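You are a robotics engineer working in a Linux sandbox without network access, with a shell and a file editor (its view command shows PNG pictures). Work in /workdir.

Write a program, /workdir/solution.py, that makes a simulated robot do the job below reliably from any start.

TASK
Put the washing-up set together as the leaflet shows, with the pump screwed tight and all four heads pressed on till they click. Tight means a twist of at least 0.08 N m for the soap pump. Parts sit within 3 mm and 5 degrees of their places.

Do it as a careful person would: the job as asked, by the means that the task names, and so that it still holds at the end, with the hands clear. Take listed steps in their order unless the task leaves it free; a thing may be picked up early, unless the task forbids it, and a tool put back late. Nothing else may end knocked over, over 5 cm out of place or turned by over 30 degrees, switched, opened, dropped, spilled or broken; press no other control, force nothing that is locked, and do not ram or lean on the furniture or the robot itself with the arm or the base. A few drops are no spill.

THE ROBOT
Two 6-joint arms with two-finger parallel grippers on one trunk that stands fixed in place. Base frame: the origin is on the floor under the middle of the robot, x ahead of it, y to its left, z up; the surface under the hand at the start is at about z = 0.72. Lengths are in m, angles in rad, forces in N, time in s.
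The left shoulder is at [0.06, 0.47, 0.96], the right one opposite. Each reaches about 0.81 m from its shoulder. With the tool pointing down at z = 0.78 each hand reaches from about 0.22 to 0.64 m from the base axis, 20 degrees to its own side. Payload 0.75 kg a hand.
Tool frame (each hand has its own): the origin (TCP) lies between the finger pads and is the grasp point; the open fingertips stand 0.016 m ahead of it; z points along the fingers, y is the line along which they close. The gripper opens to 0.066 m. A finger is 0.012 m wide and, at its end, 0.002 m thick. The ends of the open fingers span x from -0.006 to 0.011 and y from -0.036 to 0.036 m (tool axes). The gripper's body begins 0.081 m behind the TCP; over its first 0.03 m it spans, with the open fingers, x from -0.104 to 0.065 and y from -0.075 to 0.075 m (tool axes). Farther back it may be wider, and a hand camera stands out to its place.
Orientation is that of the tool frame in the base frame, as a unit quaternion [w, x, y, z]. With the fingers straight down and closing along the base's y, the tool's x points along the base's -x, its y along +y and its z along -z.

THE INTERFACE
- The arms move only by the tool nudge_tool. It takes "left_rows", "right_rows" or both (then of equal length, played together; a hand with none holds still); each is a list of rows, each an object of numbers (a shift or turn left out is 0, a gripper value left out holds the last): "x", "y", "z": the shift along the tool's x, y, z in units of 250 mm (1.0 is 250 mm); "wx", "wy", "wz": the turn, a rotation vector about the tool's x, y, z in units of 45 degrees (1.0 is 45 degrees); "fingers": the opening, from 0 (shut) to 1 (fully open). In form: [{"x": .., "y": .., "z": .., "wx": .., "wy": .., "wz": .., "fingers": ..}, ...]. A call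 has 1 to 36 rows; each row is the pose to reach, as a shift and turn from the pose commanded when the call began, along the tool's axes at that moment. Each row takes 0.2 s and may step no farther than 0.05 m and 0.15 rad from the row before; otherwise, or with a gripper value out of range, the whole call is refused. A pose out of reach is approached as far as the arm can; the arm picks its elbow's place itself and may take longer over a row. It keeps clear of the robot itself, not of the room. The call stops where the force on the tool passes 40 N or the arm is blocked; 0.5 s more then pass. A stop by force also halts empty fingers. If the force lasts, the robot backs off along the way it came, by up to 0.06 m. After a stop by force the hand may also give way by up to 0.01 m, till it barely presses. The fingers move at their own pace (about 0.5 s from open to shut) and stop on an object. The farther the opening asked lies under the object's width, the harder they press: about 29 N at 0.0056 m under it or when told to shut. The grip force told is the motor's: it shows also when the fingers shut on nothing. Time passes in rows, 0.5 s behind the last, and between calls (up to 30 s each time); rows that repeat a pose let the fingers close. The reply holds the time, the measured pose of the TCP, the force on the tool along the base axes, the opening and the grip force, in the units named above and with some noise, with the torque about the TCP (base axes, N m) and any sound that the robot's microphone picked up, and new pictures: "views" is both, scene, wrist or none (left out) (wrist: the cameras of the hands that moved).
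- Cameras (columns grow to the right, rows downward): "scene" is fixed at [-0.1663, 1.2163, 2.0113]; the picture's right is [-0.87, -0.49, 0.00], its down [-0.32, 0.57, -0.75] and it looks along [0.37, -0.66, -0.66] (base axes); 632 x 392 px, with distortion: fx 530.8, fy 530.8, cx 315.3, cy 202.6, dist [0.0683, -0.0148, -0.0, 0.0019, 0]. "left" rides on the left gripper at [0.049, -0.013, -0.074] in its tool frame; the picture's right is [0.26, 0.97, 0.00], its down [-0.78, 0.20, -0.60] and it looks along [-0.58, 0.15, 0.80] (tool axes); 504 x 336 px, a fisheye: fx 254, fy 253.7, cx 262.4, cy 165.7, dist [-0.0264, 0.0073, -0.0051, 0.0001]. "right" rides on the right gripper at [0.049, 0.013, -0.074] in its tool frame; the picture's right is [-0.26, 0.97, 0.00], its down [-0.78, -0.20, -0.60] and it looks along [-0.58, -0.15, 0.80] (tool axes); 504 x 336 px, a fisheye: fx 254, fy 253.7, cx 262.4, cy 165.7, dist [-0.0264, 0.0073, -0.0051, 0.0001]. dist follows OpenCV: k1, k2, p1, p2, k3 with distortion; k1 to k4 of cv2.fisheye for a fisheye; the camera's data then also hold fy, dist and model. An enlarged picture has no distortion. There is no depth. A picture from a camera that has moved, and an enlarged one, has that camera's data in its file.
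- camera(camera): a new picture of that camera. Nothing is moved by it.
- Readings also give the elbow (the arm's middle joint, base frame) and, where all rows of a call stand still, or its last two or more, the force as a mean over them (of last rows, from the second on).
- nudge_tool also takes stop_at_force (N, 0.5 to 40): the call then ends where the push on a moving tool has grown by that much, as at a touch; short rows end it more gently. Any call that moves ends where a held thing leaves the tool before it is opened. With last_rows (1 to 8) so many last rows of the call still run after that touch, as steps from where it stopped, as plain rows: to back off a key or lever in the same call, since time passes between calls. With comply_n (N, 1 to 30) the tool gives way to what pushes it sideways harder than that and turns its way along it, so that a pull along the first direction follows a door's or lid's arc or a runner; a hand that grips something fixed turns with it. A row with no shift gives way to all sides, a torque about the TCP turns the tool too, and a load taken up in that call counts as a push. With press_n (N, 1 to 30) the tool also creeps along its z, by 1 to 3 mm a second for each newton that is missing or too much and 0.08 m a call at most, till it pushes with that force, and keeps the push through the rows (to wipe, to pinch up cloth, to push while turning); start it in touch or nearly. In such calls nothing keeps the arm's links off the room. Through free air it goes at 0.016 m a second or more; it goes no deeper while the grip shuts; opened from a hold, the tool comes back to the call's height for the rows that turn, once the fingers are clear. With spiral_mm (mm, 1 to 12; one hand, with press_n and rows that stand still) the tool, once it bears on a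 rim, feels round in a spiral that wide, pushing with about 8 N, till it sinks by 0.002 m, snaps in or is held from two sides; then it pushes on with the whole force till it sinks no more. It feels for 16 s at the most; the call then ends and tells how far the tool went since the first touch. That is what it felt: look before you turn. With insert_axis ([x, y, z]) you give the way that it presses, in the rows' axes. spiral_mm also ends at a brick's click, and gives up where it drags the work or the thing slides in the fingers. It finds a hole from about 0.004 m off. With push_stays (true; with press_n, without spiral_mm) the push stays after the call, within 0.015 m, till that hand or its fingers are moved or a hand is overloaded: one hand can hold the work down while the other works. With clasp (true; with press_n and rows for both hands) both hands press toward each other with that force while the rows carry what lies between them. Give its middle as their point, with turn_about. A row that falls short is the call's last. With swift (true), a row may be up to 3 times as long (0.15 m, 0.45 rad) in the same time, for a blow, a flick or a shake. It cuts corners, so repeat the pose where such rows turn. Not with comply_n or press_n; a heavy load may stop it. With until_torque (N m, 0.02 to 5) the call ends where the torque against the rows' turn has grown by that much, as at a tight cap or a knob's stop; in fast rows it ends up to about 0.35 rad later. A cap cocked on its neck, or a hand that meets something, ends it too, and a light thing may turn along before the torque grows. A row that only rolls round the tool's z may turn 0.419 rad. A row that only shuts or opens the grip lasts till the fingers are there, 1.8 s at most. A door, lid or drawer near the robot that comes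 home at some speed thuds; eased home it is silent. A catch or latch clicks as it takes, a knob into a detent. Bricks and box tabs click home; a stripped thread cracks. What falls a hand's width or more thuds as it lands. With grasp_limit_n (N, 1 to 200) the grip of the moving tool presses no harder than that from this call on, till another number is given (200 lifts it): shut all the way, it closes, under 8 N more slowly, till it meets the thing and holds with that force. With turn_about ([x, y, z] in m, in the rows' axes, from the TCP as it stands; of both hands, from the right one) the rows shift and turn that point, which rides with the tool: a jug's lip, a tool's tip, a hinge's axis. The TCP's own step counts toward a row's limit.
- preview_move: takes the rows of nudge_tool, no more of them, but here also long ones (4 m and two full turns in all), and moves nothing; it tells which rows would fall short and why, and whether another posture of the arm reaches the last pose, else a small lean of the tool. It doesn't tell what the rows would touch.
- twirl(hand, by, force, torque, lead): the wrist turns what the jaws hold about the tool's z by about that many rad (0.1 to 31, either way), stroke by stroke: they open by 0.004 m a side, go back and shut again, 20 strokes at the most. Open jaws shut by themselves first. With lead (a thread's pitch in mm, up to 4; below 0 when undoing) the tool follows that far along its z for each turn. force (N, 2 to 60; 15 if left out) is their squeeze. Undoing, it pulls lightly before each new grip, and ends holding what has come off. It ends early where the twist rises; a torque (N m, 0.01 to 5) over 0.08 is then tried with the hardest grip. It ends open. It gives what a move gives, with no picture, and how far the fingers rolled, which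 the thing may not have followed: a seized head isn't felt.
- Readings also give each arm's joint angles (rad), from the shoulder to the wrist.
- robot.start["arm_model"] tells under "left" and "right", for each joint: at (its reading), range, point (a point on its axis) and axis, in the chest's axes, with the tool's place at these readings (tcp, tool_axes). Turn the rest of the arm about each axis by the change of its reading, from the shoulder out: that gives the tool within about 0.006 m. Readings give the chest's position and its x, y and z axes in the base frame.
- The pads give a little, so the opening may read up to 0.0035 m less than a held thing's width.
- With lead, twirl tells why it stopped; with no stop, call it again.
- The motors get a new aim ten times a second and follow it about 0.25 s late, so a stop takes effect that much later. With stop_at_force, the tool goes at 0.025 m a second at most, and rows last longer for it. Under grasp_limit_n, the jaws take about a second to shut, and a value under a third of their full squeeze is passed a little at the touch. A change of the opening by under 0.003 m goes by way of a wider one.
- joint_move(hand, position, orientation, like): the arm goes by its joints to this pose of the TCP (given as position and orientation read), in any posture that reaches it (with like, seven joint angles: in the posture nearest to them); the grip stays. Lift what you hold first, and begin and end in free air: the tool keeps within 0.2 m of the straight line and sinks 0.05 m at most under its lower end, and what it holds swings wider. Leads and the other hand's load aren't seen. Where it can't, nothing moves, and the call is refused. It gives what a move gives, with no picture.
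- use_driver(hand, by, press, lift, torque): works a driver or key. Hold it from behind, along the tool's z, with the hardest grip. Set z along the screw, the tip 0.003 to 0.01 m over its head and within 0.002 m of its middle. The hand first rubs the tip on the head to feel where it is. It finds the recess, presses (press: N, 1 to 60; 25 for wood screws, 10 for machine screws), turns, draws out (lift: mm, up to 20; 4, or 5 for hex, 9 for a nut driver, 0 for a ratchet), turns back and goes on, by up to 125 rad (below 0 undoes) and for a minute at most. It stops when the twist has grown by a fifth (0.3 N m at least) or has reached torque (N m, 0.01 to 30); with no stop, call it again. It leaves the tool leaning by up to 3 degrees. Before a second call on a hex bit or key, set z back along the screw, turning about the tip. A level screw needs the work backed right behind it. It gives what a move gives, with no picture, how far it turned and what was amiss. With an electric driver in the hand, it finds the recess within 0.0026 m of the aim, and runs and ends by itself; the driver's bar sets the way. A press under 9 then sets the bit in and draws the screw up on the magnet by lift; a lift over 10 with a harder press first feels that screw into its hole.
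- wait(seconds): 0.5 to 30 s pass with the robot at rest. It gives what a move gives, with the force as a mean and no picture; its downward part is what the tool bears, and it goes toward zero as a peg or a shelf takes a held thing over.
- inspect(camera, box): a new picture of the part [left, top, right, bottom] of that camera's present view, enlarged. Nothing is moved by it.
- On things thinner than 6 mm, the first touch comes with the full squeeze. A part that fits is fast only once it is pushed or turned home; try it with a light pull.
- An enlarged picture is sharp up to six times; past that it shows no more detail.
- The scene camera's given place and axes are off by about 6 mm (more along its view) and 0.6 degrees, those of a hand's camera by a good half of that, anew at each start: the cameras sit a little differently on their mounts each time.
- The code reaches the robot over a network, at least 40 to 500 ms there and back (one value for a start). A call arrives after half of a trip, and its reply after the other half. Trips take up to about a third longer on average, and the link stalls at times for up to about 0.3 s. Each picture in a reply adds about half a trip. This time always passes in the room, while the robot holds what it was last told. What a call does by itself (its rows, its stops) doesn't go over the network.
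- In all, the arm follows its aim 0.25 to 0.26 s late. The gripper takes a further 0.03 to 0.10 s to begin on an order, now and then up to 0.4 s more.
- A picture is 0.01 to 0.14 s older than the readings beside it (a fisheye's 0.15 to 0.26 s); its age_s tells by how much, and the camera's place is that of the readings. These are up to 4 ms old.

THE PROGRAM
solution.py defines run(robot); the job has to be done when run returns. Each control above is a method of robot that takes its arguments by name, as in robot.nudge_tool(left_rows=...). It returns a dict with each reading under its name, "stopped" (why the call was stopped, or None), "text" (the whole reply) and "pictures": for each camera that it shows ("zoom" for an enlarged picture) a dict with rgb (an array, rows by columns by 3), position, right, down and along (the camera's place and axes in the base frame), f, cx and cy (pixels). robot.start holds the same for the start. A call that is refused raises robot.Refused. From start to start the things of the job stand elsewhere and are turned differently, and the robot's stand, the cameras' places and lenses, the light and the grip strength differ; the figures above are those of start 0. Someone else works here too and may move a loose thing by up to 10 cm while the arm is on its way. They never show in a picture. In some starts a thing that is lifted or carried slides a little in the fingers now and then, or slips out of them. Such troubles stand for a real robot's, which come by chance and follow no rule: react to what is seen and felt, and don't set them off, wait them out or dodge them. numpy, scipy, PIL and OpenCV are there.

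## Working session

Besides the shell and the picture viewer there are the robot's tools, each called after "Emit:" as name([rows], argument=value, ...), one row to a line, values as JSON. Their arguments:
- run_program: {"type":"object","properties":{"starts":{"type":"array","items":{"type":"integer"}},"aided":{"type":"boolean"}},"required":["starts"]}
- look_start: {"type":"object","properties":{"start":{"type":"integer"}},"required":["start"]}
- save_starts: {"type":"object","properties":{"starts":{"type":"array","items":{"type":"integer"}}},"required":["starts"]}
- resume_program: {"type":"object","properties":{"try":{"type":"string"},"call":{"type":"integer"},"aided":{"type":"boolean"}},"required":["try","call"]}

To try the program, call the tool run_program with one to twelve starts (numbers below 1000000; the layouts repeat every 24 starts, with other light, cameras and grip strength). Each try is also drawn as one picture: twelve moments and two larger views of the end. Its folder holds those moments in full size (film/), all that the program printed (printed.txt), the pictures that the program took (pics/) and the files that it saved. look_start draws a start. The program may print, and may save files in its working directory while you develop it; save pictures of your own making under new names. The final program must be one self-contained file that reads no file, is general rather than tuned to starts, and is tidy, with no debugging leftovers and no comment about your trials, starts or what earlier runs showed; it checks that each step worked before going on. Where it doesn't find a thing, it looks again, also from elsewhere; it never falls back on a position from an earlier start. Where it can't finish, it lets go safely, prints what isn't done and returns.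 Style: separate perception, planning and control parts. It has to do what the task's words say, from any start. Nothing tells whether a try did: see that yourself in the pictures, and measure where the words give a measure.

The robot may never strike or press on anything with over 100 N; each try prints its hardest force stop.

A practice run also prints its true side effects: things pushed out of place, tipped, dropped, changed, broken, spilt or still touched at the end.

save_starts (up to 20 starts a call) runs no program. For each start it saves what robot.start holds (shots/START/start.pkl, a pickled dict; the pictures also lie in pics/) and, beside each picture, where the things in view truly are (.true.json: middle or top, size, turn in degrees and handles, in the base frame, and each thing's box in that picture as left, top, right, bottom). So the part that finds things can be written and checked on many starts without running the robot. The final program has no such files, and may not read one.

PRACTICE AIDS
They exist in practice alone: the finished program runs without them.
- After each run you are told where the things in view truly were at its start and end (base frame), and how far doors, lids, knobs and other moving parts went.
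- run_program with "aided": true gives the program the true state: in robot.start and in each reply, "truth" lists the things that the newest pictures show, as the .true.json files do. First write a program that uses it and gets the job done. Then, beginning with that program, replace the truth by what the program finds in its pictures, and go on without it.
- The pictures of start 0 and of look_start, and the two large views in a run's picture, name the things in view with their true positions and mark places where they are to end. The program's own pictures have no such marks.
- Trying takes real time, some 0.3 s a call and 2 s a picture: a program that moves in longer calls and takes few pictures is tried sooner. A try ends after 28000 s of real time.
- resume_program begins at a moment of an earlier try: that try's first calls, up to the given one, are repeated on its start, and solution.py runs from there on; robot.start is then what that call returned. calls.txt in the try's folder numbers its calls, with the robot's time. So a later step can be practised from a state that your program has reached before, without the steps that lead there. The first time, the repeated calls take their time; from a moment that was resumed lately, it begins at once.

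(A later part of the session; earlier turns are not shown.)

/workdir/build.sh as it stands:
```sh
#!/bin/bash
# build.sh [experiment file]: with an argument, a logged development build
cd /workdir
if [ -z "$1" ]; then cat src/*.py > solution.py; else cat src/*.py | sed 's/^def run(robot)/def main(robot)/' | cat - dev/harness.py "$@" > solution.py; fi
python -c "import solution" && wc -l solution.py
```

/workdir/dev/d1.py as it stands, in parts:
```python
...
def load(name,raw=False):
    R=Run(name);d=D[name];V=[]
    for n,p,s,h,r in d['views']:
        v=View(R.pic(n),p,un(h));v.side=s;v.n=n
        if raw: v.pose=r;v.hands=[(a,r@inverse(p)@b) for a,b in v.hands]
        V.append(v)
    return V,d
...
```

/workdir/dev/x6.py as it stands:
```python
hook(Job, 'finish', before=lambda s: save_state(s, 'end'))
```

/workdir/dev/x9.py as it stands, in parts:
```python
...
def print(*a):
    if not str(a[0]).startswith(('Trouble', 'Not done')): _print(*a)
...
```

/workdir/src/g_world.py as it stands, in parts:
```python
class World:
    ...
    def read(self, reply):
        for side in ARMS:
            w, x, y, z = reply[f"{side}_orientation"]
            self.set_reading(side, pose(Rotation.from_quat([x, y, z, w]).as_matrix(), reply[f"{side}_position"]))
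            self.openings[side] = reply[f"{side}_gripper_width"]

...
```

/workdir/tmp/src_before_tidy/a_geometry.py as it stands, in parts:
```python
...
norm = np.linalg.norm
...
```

Emit:
run_program(starts=[20,21,22,23,63,64,66,72,73,74], aided=false)

```text
start 20: the program ran to its end; ended at 1452 s after 1005 calls; force stops 0; side effects: none; picture: runs/038_start20/film.png
truly, at the start (base frame, m): stone sink stand middle [0.407, 0.037, 0.748], turned 155.0 degrees; white sponge holder middle [0.478, 0.467, 0.755], turned -11.0 degrees; green divider middle [0.443, 0.225, 0.768], turned -90.0 degrees; green divider middle [0.502, 0.225, 0.768], turned -90.0 degrees; green soap dispenser middle [0.63, 0.374, 0.779], turned -134.0 degrees; pink sponge block middle [0.352, 0.22, 0.762], turned -165.0 degrees; blue scouring block middle [0.584, 0.282, 0.771], turned -171.0 degrees; teal tipped brush handle middle [0.645, -0.385, 0.784], turned -90.0 degrees; orange tipped brush handle middle [0.645, -0.225, 0.784], turned -90.0 degrees; purple tipped brush handle middle [0.645, -0.305, 0.784], turned -90.0 degrees; soap pump middle [0.66, 0.106, 0.735], turned 3.0 degrees; pump head middle [0.369, 0.306, 0.73], turned -124.0 degrees; teal bottle brush head middle [0.426, -0.319, 0.764], turned 19.0 degrees; orange pot brush head middle [0.545, -0.128, 0.745], turned -28.0 degrees; purple sponge head middle [0.558, -0.423, 0.762], turned 121.0 degrees; walnut drying board middle [0.55, -0.305, 0.737], turned -90.0 degrees
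truly, at the end (base frame, m): stone sink stand middle [0.35, 0.026, 0.748], turned 149.0 degrees; white sponge holder middle [0.365, 0.05, 0.763], turned 149.0 degrees; green divider middle [0.375, 0.044, 0.775], turned -121.0 degrees; green divider middle [0.342, 0.065, 0.775], turned -121.0 degrees; green soap dispenser middle [0.399, 0.03, 0.786], turned -122.0 degrees; pink sponge block middle [0.358, 0.054, 0.778], turned 149.0 degrees; blue scouring block middle [0.325, 0.074, 0.778], turned 148.0 degrees; teal tipped brush handle middle [0.382, -0.046, 0.795], turned -36.0 degrees; orange tipped brush handle middle [0.327, -0.012, 0.795], turned -59.0 degrees; purple tipped brush handle middle [0.271, 0.022, 0.795], turned -44.0 degrees; soap pump middle [0.399, 0.03, 0.807], turned 100.0 degrees; pump head middle [0.405, 0.039, 0.864], turned 148.0 degrees; teal bottle brush head middle [0.382, -0.046, 0.875], turned 32.0 degrees; orange pot brush head middle [0.327, -0.012, 0.866], turned -44.0 degrees; purple sponge head middle [0.271, 0.022, 0.873], turned 117.0 degrees; walnut drying board middle [0.55, -0.305, 0.737], turned -90.0 degrees
Trouble: the holder is not where it was.
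Trouble: the pump slid in the fingers.
The washing-up set is put together.

start 21: the program ran to its end; ended at 1593 s after 1084 calls; force stops 0; side effects: none; picture: runs/038_start21/film.png
truly, at the start (base frame, m): stone sink stand middle [0.544, 0.022, 0.748], turned 95.0 degrees; white sponge holder middle [0.602, 0.44, 0.757], turned -1.0 degrees; green divider middle [0.442, 0.225, 0.768], turned -90.0 degrees; green divider middle [0.502, 0.225, 0.768], turned -90.0 degrees; green soap dispenser middle [0.562, 0.274, 0.779], turned 68.0 degrees; pink sponge block middle [0.46, 0.299, 0.771], turned -142.0 degrees; blue scouring block middle [0.287, 0.29, 0.762], turned -60.0 degrees; teal tipped brush handle middle [0.645, -0.385, 0.784], turned -90.0 degrees; orange tipped brush handle middle [0.645, -0.225, 0.784], turned -90.0 degrees; purple tipped brush handle middle [0.645, -0.305, 0.784], turned -90.0 degrees; soap pump middle [0.716, 0.344, 0.735], turned 176.0 degrees; pump head middle [0.369, 0.363, 0.73], turned 88.0 degrees; teal bottle brush head middle [0.422, -0.015, 0.755], turned 138.0 degrees; orange pot brush head middle [0.39, -0.122, 0.745], turned 153.0 degrees; purple sponge head middle [0.386, -0.216, 0.753], turned -69.0 degrees; walnut drying board middle [0.55, -0.305, 0.737], turned -90.0 degrees
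truly, at the end (base frame, m): stone sink stand middle [0.316, 0.048, 0.748], turned 104.0 degrees; white sponge holder middle [0.343, 0.054, 0.763], turned 104.0 degrees; green divider middle [0.336, 0.081, 0.775], turned 14.0 degrees; green divider middle [0.345, 0.043, 0.775], turned 14.0 degrees; green soap dispenser middle [0.353, 0.017, 0.786], turned 14.0 degrees; pink sponge block middle [0.341, 0.062, 0.778], turned 104.0 degrees; blue scouring block middle [0.332, 0.1, 0.778], turned -77.0 degrees; teal tipped brush handle middle [0.288, -0.026, 0.795], turned -34.0 degrees; orange tipped brush handle middle [0.272, 0.036, 0.795], turned -32.0 degrees; soap pump middle [0.353, 0.017, 0.807], turned -15.0 degrees; pump head middle [0.364, 0.019, 0.864], turned 104.0 degrees; teal bottle brush head middle [0.288, -0.026, 0.875], turned 162.0 degrees; orange pot brush head middle [0.272, 0.036, 0.865], turned -168.0 degrees; purple sponge head middle [0.257, 0.1, 0.873], turned 43.0 degrees; walnut drying board middle [0.55, -0.305, 0.737], turned -90.0 degrees; beech drying board middle [0.55, 0.295, 0.749], turned -90.0 degrees
Trouble: a move ended early: stopped in row 6 (left hand): the held thing left the tool; the commanded pose is now the measured one.
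Trouble: a move ended early: stopped in row 4 (left hand): the held thing left the tool; the commanded pose is now the measured one.
The washing-up set is put together.

start 22: the program ran to its end; ended at 1406 s after 964 calls; force stops 0; side effects: none; picture: runs/038_start22/film.png
truly, at the start (base frame, m): stone sink stand middle [0.416, -0.036, 0.748], turned 52.0 degrees; white sponge holder middle [0.748, 0.269, 0.756], turned 11.0 degrees; green divider middle [0.442, 0.225, 0.768], turned -90.0 degrees; green divider middle [0.502, 0.225, 0.768], turned -90.0 degrees; green soap dispenser middle [0.299, 0.458, 0.77], turned -139.0 degrees; pink sponge block middle [0.33, 0.129, 0.762], turned 33.0 degrees; blue scouring block middle [0.554, 0.278, 0.771], turned 149.0 degrees; teal tipped brush handle middle [0.645, -0.385, 0.784], turned -90.0 degrees; orange tipped brush handle middle [0.645, -0.225, 0.784], turned -90.0 degrees; purple tipped brush handle middle [0.645, -0.305, 0.784], turned -90.0 degrees; soap pump middle [0.488, 0.437, 0.735], turned -150.0 degrees; pump head middle [0.354, 0.317, 0.73], turned 53.0 degrees; teal bottle brush head middle [0.584, -0.385, 0.764], turned 5.0 degrees; orange pot brush head middle [0.447, -0.434, 0.754], turned 156.0 degrees; purple sponge head middle [0.441, -0.247, 0.762], turned -122.0 degrees; beech drying board middle [0.55, 0.295, 0.749], turned -90.0 degrees
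truly, at the end (base frame, m): stone sink stand middle [0.35, 0.022, 0.748], turned 62.0 degrees; white sponge holder middle [0.373, 0.008, 0.763], turned 61.0 degrees; green divider middle [0.386, 0.033, 0.775], turned -29.0 degrees; green divider middle [0.368, -0.001, 0.775], turned -29.0 degrees; green soap dispenser middle [0.355, -0.026, 0.786], turned -28.0 degrees; pink sponge block middle [0.377, 0.016, 0.778], turned -119.0 degrees; blue scouring block middle [0.396, 0.05, 0.778], turned 61.0 degrees; teal tipped brush handle middle [0.279, -0.014, 0.795], turned -21.0 degrees; orange tipped brush handle middle [0.31, 0.042, 0.795], turned -59.0 degrees; purple tipped brush handle middle [0.341, 0.1, 0.795], turned -48.0 degrees; soap pump middle [0.355, -0.026, 0.807], turned 93.0 degrees; pump head middle [0.364, -0.031, 0.864], turned 63.0 degrees; teal bottle brush head middle [0.279, -0.014, 0.875], turned 51.0 degrees; orange pot brush head middle [0.31, 0.042, 0.865], turned 159.0 degrees; purple sponge head middle [0.341, 0.1, 0.873], turned -150.0 degrees; walnut drying board middle [0.55, -0.305, 0.737], turned -90.0 degrees
The washing-up set is put together.

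start 23: the program ran to its end; ended at 1491 s after 989 calls; force stops 0; side effects: none; picture: runs/038_start23/film.png
truly, at the start (base frame, m): stone sink stand middle [0.366, 0.002, 0.748], turned -70.0 degrees; white sponge holder middle [0.74, 0.338, 0.756], turned 128.0 degrees; green divider middle [0.443, 0.225, 0.768], turned -90.0 degrees; green divider middle [0.502, 0.225, 0.768], turned -90.0 degrees; green soap dispenser middle [0.53, 0.063, 0.77], turned -112.0 degrees; pink sponge block middle [0.469, 0.489, 0.743], turned 3.0 degrees; blue scouring block middle [0.364, 0.159, 0.762], turned 114.0 degrees; teal tipped brush handle middle [0.645, -0.385, 0.784], turned -90.0 degrees; orange tipped brush handle middle [0.645, -0.225, 0.784], turned -90.0 degrees; purple tipped brush handle middle [0.645, -0.305, 0.784], turned -90.0 degrees; soap pump middle [0.537, 0.191, 0.744], turned -22.0 degrees; pump head middle [0.344, 0.235, 0.73], turned -63.0 degrees; teal bottle brush head middle [0.544, -0.285, 0.764], turned 56.0 degrees; orange pot brush head middle [0.561, -0.371, 0.754], turned 129.0 degrees; purple sponge head middle [0.44, -0.11, 0.753], turned -79.0 degrees; beech drying board middle [0.55, 0.295, 0.749], turned -90.0 degrees
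truly, at the end (base frame, m): stone sink stand middle [0.325, -0.012, 0.748], turned -75.0 degrees; white sponge holder middle [0.299, -0.018, 0.763], turned -76.0 degrees; green divider middle [0.296, -0.007, 0.775], turned 14.0 degrees; green divider middle [0.306, -0.044, 0.775], turned -166.0 degrees; green soap dispenser middle [0.289, 0.02, 0.786], turned -166.0 degrees; pink sponge block middle [0.301, -0.026, 0.778], turned -76.0 degrees; blue scouring block middle [0.31, -0.065, 0.778], turned 104.0 degrees; teal tipped brush handle middle [0.352, 0.063, 0.795], turned -14.0 degrees; orange tipped brush handle middle [0.368, -0.001, 0.795], turned -34.0 degrees; purple tipped brush handle middle [0.385, -0.063, 0.795], turned -58.0 degrees; soap pump middle [0.289, 0.02, 0.807], turned -15.0 degrees; pump head middle [0.279, 0.017, 0.864], turned -76.0 degrees; teal bottle brush head middle [0.352, 0.063, 0.875], turned 132.0 degrees; orange pot brush head middle [0.369, -0.001, 0.866], turned -168.0 degrees; purple sponge head middle [0.385, -0.063, 0.873], turned -162.0 degrees; walnut drying board middle [0.55, -0.305, 0.737], turned -90.0 degrees
The washing-up set is put together.

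start 63: the program ran to its end; ended at 1771 s after 1107 calls; force stops 0; side effects: none; picture: runs/038_start63/film.png
truly, at the start (base frame, m): stone sink stand middle [0.532, 0.007, 0.748], turned -94.0 degrees; white sponge holder middle [0.749, 0.304, 0.756], turned 31.0 degrees; green divider middle [0.443, 0.225, 0.768], turned -90.0 degrees; green divider middle [0.502, 0.225, 0.768], turned -90.0 degrees; green soap dispenser middle [0.601, 0.418, 0.779], turned -109.0 degrees; pink sponge block middle [0.296, 0.213, 0.762], turned 84.0 degrees; blue scouring block middle [0.448, 0.362, 0.771], turned 12.0 degrees; teal tipped brush handle middle [0.645, -0.385, 0.784], turned -90.0 degrees; orange tipped brush handle middle [0.645, -0.225, 0.784], turned -90.0 degrees; purple tipped brush handle middle [0.645, -0.305, 0.784], turned -90.0 degrees; soap pump middle [0.541, 0.466, 0.736], turned -158.0 degrees; pump head middle [0.409, 0.047, 0.73], turned -3.0 degrees; teal bottle brush head middle [0.347, -0.072, 0.755], turned -73.0 degrees; orange pot brush head middle [0.57, -0.339, 0.754], turned 90.0 degrees; purple sponge head middle [0.427, -0.334, 0.762], turned -158.0 degrees; beech drying board middle [0.55, 0.295, 0.749], turned -90.0 degrees
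truly, at the end (base frame, m): stone sink stand middle [0.305, 0.006, 0.748], turned -87.0 degrees; white sponge holder middle [0.279, 0.005, 0.763], turned -88.0 degrees; green divider middle [0.279, 0.016, 0.775], turned 2.0 degrees; green divider middle [0.281, -0.023, 0.775], turned 3.0 degrees; green soap dispenser middle [0.278, 0.043, 0.786], turned -178.0 degrees; pink sponge block middle [0.28, -0.003, 0.778], turned 92.0 degrees; blue scouring block middle [0.281, -0.043, 0.778], turned -87.0 degrees; teal tipped brush handle middle [0.348, 0.073, 0.795], turned -11.0 degrees; orange tipped brush handle middle [0.35, 0.008, 0.795], turned -50.0 degrees; purple tipped brush handle middle [0.353, -0.057, 0.795], turned -63.0 degrees; soap pump middle [0.278, 0.043, 0.807], turned -139.0 degrees; pump head middle [0.268, 0.043, 0.864], turned -88.0 degrees; teal bottle brush head middle [0.348, 0.073, 0.875], turned -132.0 degrees; orange pot brush head middle [0.351, 0.008, 0.866], turned 139.0 degrees; purple sponge head middle [0.354, -0.057, 0.873], turned -107.0 degrees; walnut drying board middle [0.55, -0.305, 0.737], turned -90.0 degrees
The washing-up set is put together.

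start 64: the program ran to its end; ended at 1562 s after 956 calls; force stops 0; side effects: none; picture: runs/038_start64/film.png
truly, at the start (base frame, m): stone sink stand middle [0.527, -0.004, 0.748], turned -136.0 degrees; white sponge holder middle [0.656, 0.417, 0.76], turned -111.0 degrees; green divider middle [0.443, 0.225, 0.768], turned -90.0 degrees; green divider middle [0.502, 0.225, 0.768], turned -90.0 degrees; green soap dispenser middle [0.481, 0.479, 0.77], turned 137.0 degrees; pink sponge block middle [0.663, 0.298, 0.771], turned 165.0 degrees; blue scouring block middle [0.334, 0.208, 0.762], turned -106.0 degrees; teal tipped brush handle middle [0.645, -0.385, 0.784], turned -90.0 degrees; orange tipped brush handle middle [0.645, -0.225, 0.784], turned -90.0 degrees; purple tipped brush handle middle [0.645, -0.305, 0.784], turned -90.0 degrees; soap pump middle [0.37, 0.314, 0.735], turned 23.0 degrees; pump head middle [0.562, 0.408, 0.739], turned 89.0 degrees; teal bottle brush head middle [0.429, -0.377, 0.764], turned 141.0 degrees; orange pot brush head middle [0.513, -0.229, 0.754], turned 128.0 degrees; purple sponge head middle [0.475, -0.466, 0.753], turned -147.0 degrees; beech drying board middle [0.55, 0.295, 0.749], turned -90.0 degrees
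truly, at the end (base frame, m): stone sink stand middle [0.343, -0.014, 0.748], turned -147.0 degrees; white sponge holder middle [0.328, 0.009, 0.763], turned -147.0 degrees; green divider middle [0.337, 0.015, 0.775], turned -57.0 degrees; green divider middle [0.305, -0.005, 0.775], turned -57.0 degrees; green soap dispenser middle [0.36, 0.03, 0.786], turned -147.0 degrees; pink sponge block middle [0.321, 0.005, 0.778], turned -147.0 degrees; blue scouring block middle [0.288, -0.017, 0.778], turned -147.0 degrees; teal tipped brush handle middle [0.422, -0.016, 0.795], turned -55.0 degrees; orange tipped brush handle middle [0.367, -0.052, 0.795], turned -71.0 degrees; purple tipped brush handle middle [0.313, -0.086, 0.795], turned -61.0 degrees; soap pump middle [0.36, 0.03, 0.807], turned -29.0 degrees; pump head middle [0.355, 0.039, 0.864], turned -148.0 degrees; teal bottle brush head middle [0.422, -0.015, 0.875], turned -142.0 degrees; orange pot brush head middle [0.367, -0.052, 0.866], turned 152.0 degrees; purple sponge head middle [0.313, -0.086, 0.873], turned -97.0 degrees; beech drying board middle [0.55, 0.295, 0.749], turned -90.0 degrees
The washing-up set is put together.

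start 66: the program ran to its end; ended at 1710 s after 982 calls; force stops 0; side effects: none; picture: runs/038_start66/film.png
truly, at the start (base frame, m): stone sink stand middle [0.45, 0.012, 0.748], turned -89.0 degrees; white sponge holder middle [0.653, 0.397, 0.76], turned -73.0 degrees; green divider middle [0.442, 0.225, 0.768], turned -90.0 degrees; green divider middle [0.502, 0.225, 0.768], turned -90.0 degrees; green soap dispenser middle [0.542, 0.498, 0.77], turned -60.0 degrees; pink sponge block middle [0.759, 0.313, 0.762], turned -135.0 degrees; blue scouring block middle [0.519, 0.289, 0.771], turned 59.0 degrees; teal tipped brush handle middle [0.645, -0.385, 0.784], turned -90.0 degrees; orange tipped brush handle middle [0.645, -0.225, 0.784], turned -90.0 degrees; purple tipped brush handle middle [0.645, -0.305, 0.784], turned -90.0 degrees; soap pump middle [0.502, 0.345, 0.743], turned -73.0 degrees; pump head middle [0.372, 0.411, 0.73], turned -104.0 degrees; teal bottle brush head middle [0.504, -0.124, 0.737], turned -1.0 degrees; orange pot brush head middle [0.388, -0.158, 0.745], turned -172.0 degrees; purple sponge head middle [0.63, -0.497, 0.739], turned -175.0 degrees; walnut drying board middle [0.55, -0.305, 0.737], turned -90.0 degrees
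truly, at the end (base frame, m): stone sink stand middle [0.31, 0.003, 0.748], turned -93.0 degrees; white sponge holder middle [0.283, 0.004, 0.763], turned -93.0 degrees; green divider middle [0.282, -0.023, 0.775], turned -4.0 degrees; green divider middle [0.285, 0.016, 0.775], turned -3.0 degrees; green soap dispenser middle [0.285, 0.042, 0.786], turned 176.0 degrees; pink sponge block middle [0.283, -0.004, 0.778], turned 86.0 degrees; blue scouring block middle [0.281, -0.043, 0.778], turned -93.0 degrees; teal tipped brush handle middle [0.359, 0.066, 0.795], turned -4.0 degrees; orange tipped brush handle middle [0.355, 0.001, 0.795], turned -57.0 degrees; purple tipped brush handle middle [0.352, -0.064, 0.795], turned -34.0 degrees; soap pump middle [0.285, 0.042, 0.807], turned -77.0 degrees; pump head middle [0.274, 0.043, 0.864], turned -94.0 degrees; teal bottle brush head middle [0.359, 0.065, 0.875], turned -63.0 degrees; orange pot brush head middle [0.355, 0.001, 0.866], turned 178.0 degrees; purple sponge head middle [0.353, -0.065, 0.873], turned -96.0 degrees; walnut drying board middle [0.55, -0.305, 0.737], turned -90.0 degrees
Trouble: the stand is not where it was.
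The washing-up set is put together.

start 72: the program ran to its end; ended at 1555 s after 985 calls; force stops 0; side effects: none; picture: runs/038_start72/film.png
truly, at the start (base frame, m): stone sink stand middle [0.373, 0.003, 0.748], turned 129.0 degrees; white sponge holder middle [0.66, 0.41, 0.76], turned 174.0 degrees; green divider middle [0.493, 0.225, 0.768], turned -90.0 degrees; green divider middle [0.552, 0.225, 0.768], turned -90.0 degrees; green soap dispenser middle [0.376, 0.419, 0.744], turned 6.0 degrees; pink sponge block middle [0.37, 0.311, 0.762], turned 104.0 degrees; blue scouring block middle [0.621, 0.326, 0.771], turned 25.0 degrees; teal tipped brush handle middle [0.695, -0.385, 0.784], turned -90.0 degrees; orange tipped brush handle middle [0.695, -0.225, 0.784], turned -90.0 degrees; purple tipped brush handle middle [0.695, -0.305, 0.784], turned -90.0 degrees; soap pump middle [0.562, 0.457, 0.736], turned 17.0 degrees; pump head middle [0.595, 0.152, 0.73], turned -121.0 degrees; teal bottle brush head middle [0.538, -0.256, 0.764], turned 35.0 degrees; orange pot brush head middle [0.556, -0.471, 0.745], turned 179.0 degrees; purple sponge head middle [0.395, -0.287, 0.739], turned 77.0 degrees; walnut drying board middle [0.6, -0.305, 0.737], turned -90.0 degrees
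truly, at the end (base frame, m): stone sink stand middle [0.338, 0.046, 0.748], turned 119.0 degrees; white sponge holder middle [0.362, 0.058, 0.763], turned 118.0 degrees; green divider middle [0.349, 0.082, 0.775], turned 28.0 degrees; green divider middle [0.368, 0.048, 0.775], turned 28.0 degrees; green soap dispenser middle [0.38, 0.025, 0.786], turned -62.0 degrees; pink sponge block middle [0.36, 0.065, 0.778], turned 118.0 degrees; blue scouring block middle [0.341, 0.1, 0.778], turned -62.0 degrees; teal tipped brush handle middle [0.33, -0.033, 0.795], turned -44.0 degrees; orange tipped brush handle middle [0.299, 0.024, 0.795], turned -55.0 degrees; purple tipped brush handle middle [0.267, 0.081, 0.795], turned -61.0 degrees; soap pump middle [0.38, 0.025, 0.807], turned -84.0 degrees; pump head middle [0.39, 0.03, 0.864], turned 117.0 degrees; teal bottle brush head middle [0.33, -0.033, 0.875], turned 74.0 degrees; orange pot brush head middle [0.299, 0.024, 0.866], turned -77.0 degrees; purple sponge head middle [0.268, 0.08, 0.873], turned 148.0 degrees; walnut drying board middle [0.6, -0.305, 0.737], turned -90.0 degrees
The washing-up set is put together.

start 73: the program ran to its end; ended at 1873 s after 1008 calls; force stops 0; side effects: none; picture: runs/038_start73/film.png
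truly, at the start (base frame, m): stone sink stand middle [0.36, -0.04, 0.748], turned -4.0 degrees; white sponge holder middle [0.699, 0.277, 0.759], turned 176.0 degrees; green divider middle [0.443, 0.125, 0.768], turned -90.0 degrees; green divider middle [0.502, 0.125, 0.768], turned -90.0 degrees; green soap dispenser middle [0.545, 0.24, 0.779], turned -23.0 degrees; pink sponge block middle [0.529, -0.007, 0.762], turned -120.0 degrees; blue scouring block middle [0.559, 0.382, 0.734], turned -103.0 degrees; teal tipped brush handle middle [0.645, -0.485, 0.784], turned -90.0 degrees; orange tipped brush handle middle [0.645, -0.325, 0.784], turned -90.0 degrees; purple tipped brush handle middle [0.645, -0.405, 0.784], turned -90.0 degrees; soap pump middle [0.665, 0.136, 0.743], turned -176.0 degrees; pump head middle [0.576, 0.154, 0.739], turned -113.0 degrees; teal bottle brush head middle [0.743, -0.418, 0.755], turned -105.0 degrees; orange pot brush head middle [0.491, -0.17, 0.745], turned -38.0 degrees; purple sponge head middle [0.639, -0.095, 0.753], turned 39.0 degrees; wooden tray middle [0.45, 0.748, 0.737], turned -90.0 degrees
truly, at the end (base frame, m): stone sink stand middle [0.324, -0.012, 0.748], turned -4.0 degrees; white sponge holder middle [0.322, -0.038, 0.763], turned -4.0 degrees; green divider middle [0.349, -0.04, 0.775], turned -94.0 degrees; green divider middle [0.311, -0.038, 0.775], turned -94.0 degrees; green soap dispenser middle [0.282, -0.036, 0.786], turned -5.0 degrees; pink sponge block middle [0.33, -0.039, 0.778], turned -4.0 degrees; blue scouring block middle [0.369, -0.042, 0.778], turned -4.0 degrees; teal tipped brush handle middle [0.263, 0.037, 0.795], turned -4.0 degrees; orange tipped brush handle middle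 [0.327, 0.034, 0.795], turned -60.0 degrees; purple tipped brush handle middle [0.392, 0.029, 0.795], turned -26.0 degrees; soap pump middle [0.282, -0.036, 0.807], turned -41.0 degrees; pump head middle [0.282, -0.047, 0.864], turned -4.0 degrees; teal bottle brush head middle [0.263, 0.037, 0.875], turned -20.0 degrees; orange pot brush head middle [0.328, 0.034, 0.866], turned -47.0 degrees; purple sponge head middle [0.392, 0.03, 0.873], turned 38.0 degrees; walnut drying board middle [0.55, -0.405, 0.737], turned -90.0 degrees
The washing-up set is put together.

start 74: the program ran to its end; ended at 1724 s after 973 calls; force stops 0; side effects: none; picture: runs/038_start74/film.png
truly, at the start (base frame, m): stone sink stand middle [0.539, -0.121, 0.748], turned 70.0 degrees; white sponge holder middle [0.565, 0.104, 0.76], turned 103.0 degrees; green divider middle [0.442, 0.125, 0.768], turned -90.0 degrees; green divider middle [0.502, 0.125, 0.768], turned -90.0 degrees; green soap dispenser middle [0.377, 0.22, 0.775], turned -141.0 degrees; pink sponge block middle [0.481, 0.25, 0.771], turned -147.0 degrees; blue scouring block middle [0.386, 0.357, 0.762], turned 125.0 degrees; teal tipped brush handle middle [0.645, -0.485, 0.784], turned -90.0 degrees; orange tipped brush handle middle [0.645, -0.325, 0.784], turned -90.0 degrees; purple tipped brush handle middle [0.645, -0.405, 0.784], turned -90.0 degrees; soap pump middle [0.701, 0.306, 0.735], turned 162.0 degrees; pump head middle [0.549, 0.346, 0.729], turned -162.0 degrees; teal bottle brush head middle [0.451, -0.326, 0.764], turned -17.0 degrees; orange pot brush head middle [0.639, -0.635, 0.745], turned -109.0 degrees; purple sponge head middle [0.421, -0.438, 0.762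], turned -180.0 degrees; walnut drying board middle [0.55, -0.405, 0.737], turned -90.0 degrees
truly, at the end (base frame, m): stone sink stand middle [0.321, -0.027, 0.748], turned 74.0 degrees; white sponge holder middle [0.347, -0.035, 0.763], turned 74.0 degrees; green divider middle [0.355, -0.009, 0.775], turned -16.0 degrees; green divider middle [0.343, -0.046, 0.775], turned -16.0 degrees; green soap dispenser middle [0.337, -0.073, 0.786], turned -16.0 degrees; pink sponge block middle [0.35, -0.027, 0.778], turned 74.0 degrees; blue scouring block middle [0.361, 0.009, 0.778], turned 75.0 degrees; teal tipped brush handle middle [0.26, -0.078, 0.795], turned -32.0 degrees; orange tipped brush handle middle [0.277, -0.016, 0.795], turned -42.0 degrees; purple tipped brush handle middle [0.294, 0.047, 0.795], turned -29.0 degrees; soap pump middle [0.337, -0.073, 0.807], turned 12.0 degrees; pump head middle [0.347, -0.075, 0.864], turned 76.0 degrees; teal bottle brush head middle [0.26, -0.078, 0.875], turned 27.0 degrees; orange pot brush head middle [0.277, -0.016, 0.865], turned 20.0 degrees; purple sponge head middle [0.294, 0.047, 0.873], turned -167.0 degrees; walnut drying board middle [0.55, -0.405, 0.737], turned -90.0 degrees
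The washing-up set is put together.
```

```bash
cd /workdir && ls runs/038_start21 && cut -c1-300 runs/038_start21/notes.txt | head; grep -rl "truly" runs/038_start21 --include=*.txt --include=*.json | head -3; ls runs/038_start21/film | head -30
```

```text
calls.txt
film
film.png
pics
printed.txt
solution.py
00_0s.png
01_36s.png
02_117s.png
03_164s.png
04_233s.png
05_370s.png
06_522s.png
07_794s.png
08_944s.png
09_1107s.png
10_1363s.png
11_1593s.pngcut: runs/038_start21/notes.txt: No such file or directory
```

View /workdir/runs/038_start21/film.png

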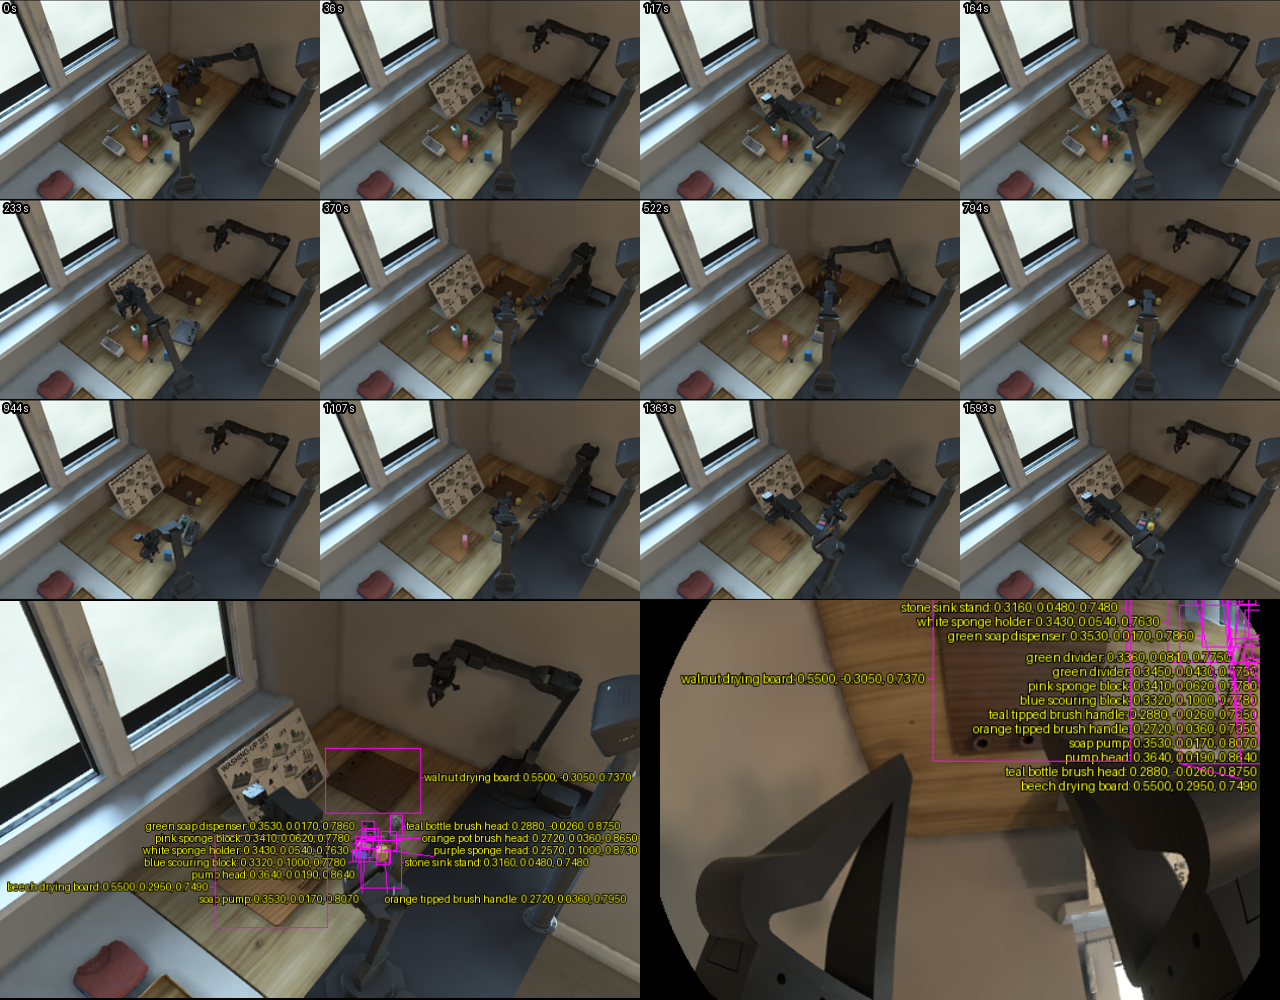

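```bash
cd /workdir && cat > dev/sc2.py <<'EOF'
# score compact end poses from stdin: start: stand, holder, div, div, disp, pink, blue, pumphead (x y yaw each), teal, orange, purple heads (x y)
import sys,numpy as np
N=['holder','div','div','disp','pink','blue','phead','teal','orange','purple']
G={'holder':[(0,-27,0,360)],'div':[(-11,-27,90,180),(28,-27,90,180)],'disp':[(-39,-27,0,90)],'pink':[(8.5,-27,0,180)],'blue':[(47.5,-27,0,180)],'phead':[(-39,-37.4,0,360)],'teal':[(-65,45,0,0)],'orange':[(0,45,0,0)],'purple':[(65,45,0,0)]}
for l in sys.stdin:
    s,r=l.split(':');v=[list(map(float,p.split())) for p in r.split(',')];S=v[0];a=np.radians(S[2]);R=np.array([[np.cos(a),np.sin(a)],[-np.sin(a),np.cos(a)]]);o=[]
    for n,t in zip(N,v[1:]):
        p=R@(np.array(t[:2])-S[:2]);o.append(min((np.linalg.norm(p-g[:2]),abs((t[2]-S[2]-g[2]+g[3]/2)%g[3]-g[3]/2) if g[3] else 0,n) for g in G[n]))
    print(s,' | '.join(f'{e[2]} {e[0]:.1f}' for e in sorted(o)[::-1][:3]),'| angle',max(e[1] for e in o))
EOF
python dev/sc2.py <<'EOF'
20: 350 26 149,365 50 149,375 44 -121,342 65 -121,399 30 -122,358 54 149,325 74 148,405 39 148,382 -46,327 -12,271 22
21: 316 48 104,343 54 104,336 81 14,345 43 14,353 17 14,341 62 104,332 100 -77,364 19 104,288 -26,272 36,257 100
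22: 350 22 62,373 8 61,386 33 -29,368 -1 -29,355 -26 -28,377 16 -119,396 50 61,364 -31 63,279 -14,310 42,341 100
23: 325 -12 -75,299 -18 -76,296 -7 14,306 -44 -166,289 20 -166,301 -26 -76,310 -65 104,279 17 -76,352 63,369 -1,385 -63
63: 305 6 -87,279 5 -88,279 16 2,281 -23 3,278 43 -178,280 -3 92,281 -43 -87,268 43 -88,348 73,351 8,354 -57
64: 343 -14 -147,328 9 -147,337 15 -57,305 -5 -57,360 30 -147,321 5 -147,288 -17 -147,355 39 -148,422 -15,367 -52,313 -86
66: 310 3 -93,283 4 -93,282 -23 -4,285 16 -3,285 42 176,283 -4 86,281 -43 -93,274 43 -94,359 65,355 1,353 -65
72: 338 46 119,362 58 118,349 82 28,368 48 28,380 25 -62,360 65 118,341 100 -62,390 30 117,330 -33,299 24,268 80
73: 324 -12 -4,322 -38 -4,349 -40 -94,311 -38 -94,282 -36 -5,330 -39 -4,369 -42 -4,282 -47 -4,263 37,328 34,392 30
74: 321 -27 74,347 -35 74,355 -9 -16,343 -46 -16,337 -73 -16,350 -27 74,361 9 75,347 -75 76,260 -78,277 -16,294 47
EOF
grep -n "left the tool" runs/038_start21/calls.txt | cut -c1-220; sed -n '400,403p' runs/038_start21/calls.txt | cut -c1-300; ls runs/038_start21/pics | wc -l
```

```text
20 div 2.5 | phead 2.5 | disp 1.9 | angle 1.0
21 phead 2.3 | blue 1.4 | disp 1.4 | angle 1.0
22 holder 1.6 | div 1.4 | blue 1.3 | angle 1.0
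23 div 2.0 | div 1.4 | disp 1.3 | angle 1.0
63 phead 2.4 | disp 2.1 | pink 1.8 | angle 1.0
64 div 1.6 | teal 1.3 | purple 1.1 | angle 1.0
66 purple 1.6 | div 1.5 | disp 1.4 | angle 1.0
72 pink 2.9 | blue 2.5 | div 1.8 | angle 2.0
73 purple 1.6 | orange 1.4 | div 1.4 | angle 1.0
74 blue 2.4 | purple 1.9 | orange 1.6 | angle 2.0
400 607.1 s nudge_tool
401 608.1 s nudge_tool
402 609.1 s nudge_tool
403 610.0 s nudge_tool
646
```

```bash
cd /workdir && cat > dev/sc3.py <<'EOF'
# statistics of the true end errors, in the stand's and the holder's frame
import sys,pickle,glob,os,numpy as np
G={'white sponge holder':(0,-27),'green soap dispenser':(-39,-27),'pump head':(-39,-37.4),'blue scouring block':(47.5,-27),'pink sponge block':(8.5,-27),'teal bottle brush head':(-65,45),'orange pot brush head':(0,45),'purple sponge head':(65,45)}
E={n:[] for n in G}
def loc(S,t):
    a=np.radians(S['yaw']);R=np.array([[np.cos(a),np.sin(a)],[-np.sin(a),np.cos(a)]]);return R@np.subtract(t['centre'],S['centre'])[:2]*1000
for pat in sys.argv[1:]:
  for d in sorted(glob.glob('/workdir/runs/'+pat)):
    if 'is put together' not in open(d+'/printed.txt').read()+open(d+'/notes.txt').read(): continue
    T={}
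    for e in pickle.load(open(d+'/log.pkl','rb')):
        if e[0]=='call' and e[4].get('truth'): T.update({t['name']:t for t in e[4]['truth']})
    for n,g in G.items(): E[n].append(np.r_[loc(T['stone sink stand'],T[n])-g,loc(T['white sponge holder'],T[n])-g-(0,27)])
for n,e in E.items():
    e=np.array(e);r=np.hypot(*e[:,:2].T);h=np.hypot(*e[:,2:].T)
    print(f'{n:24}',len(e),'mean',e.mean(0).round(2),'sd',e.std(0).round(2),'top stand',np.sort(r)[-3:].round(1),'holder',np.sort(h)[-3:].round(1))
EOF
python dev/sc3.py '03[3457]*'; cat dev/hooks.py | head -70; cat n.sh
```

```text
white sponge holder      32 mean [-0.31 -0.06  0.    0.  ] sd [0.51 0.78 0.   0.  ] top stand [1.6 1.7 1.9] holder [0. 0. 0.]
green soap dispenser     32 mean [-0.08 -0.05  0.23 -0.13] sd [1.05 1.05 0.97 0.82] top stand [2.3 2.5 2.8] holder [1.8 2.  2. ]
pump head                32 mean [-0.15 -0.17  0.19 -0.25] sd [1.08 1.07 0.95 0.76] top stand [2.3 2.4 2.9] holder [1.9 2.  2.4]
blue scouring block      32 mean [-0.79 -0.09 -0.48  0.15] sd [0.81 0.79 0.69 0.64] top stand [2.3 2.4 2.5] holder [1.6 1.7 2.6]
pink sponge block        32 mean [-0.51 -0.01 -0.2   0.09] sd [0.9  1.05 0.8  0.7 ] top stand [2.2 2.6 2.8] holder [1.6 1.9 2. ]
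teal bottle brush head   32 mean [-0.    0.22  0.03  0.04] sd [0.53 0.64 0.77 0.98] top stand [1.5 1.6 1.8] holder [2.  2.  2.9]
orange pot brush head    32 mean [0.02 0.26 0.05 0.32] sd [0.48 0.46 0.81 0.87] top stand [1.2 1.4 1.5] holder [1.9 2.  2.1]
purple sponge head       32 mean [0.13 0.28 0.16 0.6 ] sd [0.54 0.6  0.81 0.9 ] top stand [1.5 1.5 1.6] holder [2.  2.2 2.5]
def hook(cls, name, after=None, before=None):
    f = getattr(cls, name)
    def g(self, *a, **k):
        if before: before(self, *a, **k)
        r = f(self, *a, **k)
        if after: after(self, r, *a, **k)
        return r
    setattr(cls, name, g)
def desc(st):
    if not st.side: return 'none'
    T = st.at @ st.grasp.hold; p = apply(st.grasp.hold, PINCH_POINT) / MM
    return f"{st.cost:.1f} {st.side[0]} p{p.round().astype(int)} a{angle_between(st.grasp.hold[:3,2],-UP)/DEG:.0f} t{angle_between(T[:3,2],-UP)/DEG:.0f}"
def pdesc(P): return 'None' if P is None else f"{(P[:3,3]/MM).round().astype(int)} tilt {angle_between(P[:3,2],UP)/DEG:.0f} yaw {yaw_of(P)/DEG:.0f}"
def terr(part, P):
    l = REC.truth.get(TRUE_NAMES[part.name])
    if not l or P is None: return ''
    c = apply(P, part.shape.corners); c = (c.min(0) + c.max(0)) / 2
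    t = min(l, key=lambda t: norm(c - t['centre']))
    return f"true-err {((c - t['centre'])/MM).round()} tilt {t.get('tilt')} yaw {t.get('yaw')}"
hook(Finder, 'find', lambda s, r, part, *a, **k: (note('FIND', part.name, len(s.views), r[1], pdesc(r[0]), terr(part, r[0])), LOG.append(('find', REC.n, part.name, r, [(v.n, v.pose, named(v.hands)) for v in s.views], named(s.world.shapes())))))
hook(Eyes, 'shoot', lambda s, r, *a: setattr(r, 'n', REC.n))
hook(Finder, 'find_board', lambda s, r, part: note('FIND', part.name, r[1], pdesc(r[0])))
hook(GraspPlanner, 'picking', lambda s, r, *a, **k: note('PLAN', s.part.name, 'exact' if s.exact else 'aside', desc(r)))
hook(Hands, 'hand_over', before=lambda s, g, st: note('HANDOVER', desc(st)))
hook(Motion, 'grip', lambda s, r, side, o, *a, **k: note(' grip', side, o / MM, '->', s.world.openings[side] / MM, s.reply[side + '_grasp_force']))
hook(Motion, 'line', lambda s, r, side, goal, *a, **k: note('   line', side[0], 'miss', s.miss(side, goal, PINCH_POINT) / MM, (twist_between(s.world.tool(side), goal)[3:] / DEG).round(1), 'z', s.world.tool(side)[2, 3] / MM, 'F', s.reply[side + '_wrist_force']))
hook(Motion, 'advance', lambda s, r, t, to, step: note(' lower to' if r else ' CAUGHT to', to / MM, 'h', s.height(t) / MM, 'lat', s.miss(t.side, t.at(s.height(t)), t.point) / MM))
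def mis(w, seat):
    at = w.pose(seat.part); g = seat.part.nearest_like(w.seated_pose(seat), at); R = w.pose(STAND)[:3, :3]
    return ((w.middle(seat.part) - apply(g, seat.part.shape.middle)) @ R / MM).round(1), (twist_between(g, at)[3:] @ R / DEG).round(1)
def save_state(job, tag):
    w = job.world
    st = dict(n=REC.n, nodes={k: vars(v) for k, v in w.belief.nodes.items()}, cov=w.belief.covariance, known=[p.name for p in w.known], held={s: p.name for s, p in w.held.items()},
              servos={s: vars(v) for s, v in job.motion.servos.items()}, offsets=job.eyes.offsets, grasps={s: vars(g) for s, g in job.hands.grasps.items()}, joints=dict(w.joints))
    LOG.append(('state', tag, copy.deepcopy(st))); note('STATE', tag, 'cpu', round(time.process_time()), 'real', round(time.time() - T0))
def restore(robot, run, tag):
    L = pickle.load(open(f'/workdir/runs/{run}/log.pkl', 'rb')); st = [e[2] for e in L if e[0] == 'state' and e[1] == tag][0]
    robot.start = dict(robot.start); robot.start['pictures'] = {k: dict(p, rgb=np.zeros((336, 504, 3), np.uint8)) for k, p in L[0][4]['pictures'].items()}
    LOG[:] = [L[0]]
    last = [e for e in L if e[0] == 'call' and e[1] <= st['n'] and 'left_position' in e[4]][-1][4]
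    robot.start.update({k: v for k, v in last.items() if k != 'pictures'})
    job = Job(robot); w = job.world
    w.belief.nodes = {k: Node(**v) for k, v in st['nodes'].items()}; w.belief.covariance = st['cov']; P = {p.name: p for p in THINGS}
    w.known = {P[k] for k in st['known']}; w.held = {s: P[k] for s, k in st['held'].items()}; job.eyes.offsets = st['offsets']; w.joints = st['joints']
    for s, v in st['servos'].items(): vars(job.motion.servos[s]).update(v)
    job.hands.grasps = {s: Grasp(**g) for s, g in st['grasps'].items()}; robot.n = st['n']
    return job
hook(Job, 'verify', lambda s, r, seat: note('FITTED', seat.part.name, *mis(s.world, seat)))
hook(Job, 'tighten', lambda s, r, seat: note('TIGHT', *mis(s.world, seat), *mis(s.world, LEAFLET[3])), lambda s, seat: save_state(s, 'tighten'))
hook(Job, 'complete', before=lambda s, seat: save_state(s, seat.part.name))
hook(Job, 'bring_stand_near', before=lambda s: save_state(s, 'stand'))
hook(Motion, 'swing', lambda s, r, side, q: note('   swing', q[5], 'lag', wrap(q - s.world.joints[side])[5] * ARMS[side].sign / DEG, 'M', s.reply[side + '_moment'][2], s.world.tool(side)[:3, 3] / MM, s.reply[side + '_wrist_force']))
hook(Fitter, '_press', lambda s, r, *a: note('PRESSED'))
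hook(Trouble, '__init__', lambda s, r, *a: note('TROUBLE', *a))
_plan_route = plan_route
def plan_route(*a):
    t = time.process_time(); r = _plan_route(*a); t = time.process_time() - t
    if r is None or t > 1 or len(r) > 40: note('ROUTE', a[2], None if r is None else len(r), t)
    return r
_plan_view = plan_view
def plan_view(world, relief, side, points, *a):
    r = _plan_view(world, relief, side, points, *a)
    if r is None: note('VIEW none')
    elif world.held:
        t = points.mean(axis=0); d = t - (r @ world.mount(side))[:3, 3]
        note('  view', side[0], 'head', round(wrap(np.arctan2(d[1], d[0]) - heading_from(side, t)) / DEG), 'pitch', round(angle_between(d, -UP) / DEG), 'd', norm(d), 'room', round(room_between_arms(world, side, r) / MM), ARMS[side].solve(r))
    return r
hook(Scout, 'check', lambda s, r, seat: note('CHECK', seat.part.name, r, *mis(s.world, seat)))
hook(Fitter, 'adjust', before=lambda s, side, seat: note('ADJUST', seat.part.name))
hook(Screwer, '_stroke', lambda s, r, *a: note('STROKE', *r))
#!/bin/bash
# n.sh RUN lo hi [grep -v pattern]
awk -v lo=$2 -v hi=$3 '{n=substr($1,2)+0; if ($1 ~ /^\[/ && n>=lo && n<=hi) print}' /workdir/runs/$1/notes.txt | grep -v "${4:-^$}" | sed 's/ sd \[.*//; s/  */ /g; s/\[ /[/g; s/ \]/]/g' | cut -c1-${5:-170}
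```

```bash
cd /workdir && cp -r src tmp/src_v1
./build.sh dev/hooks.py dev/x6.py
```

```text
3075 solution.py
```

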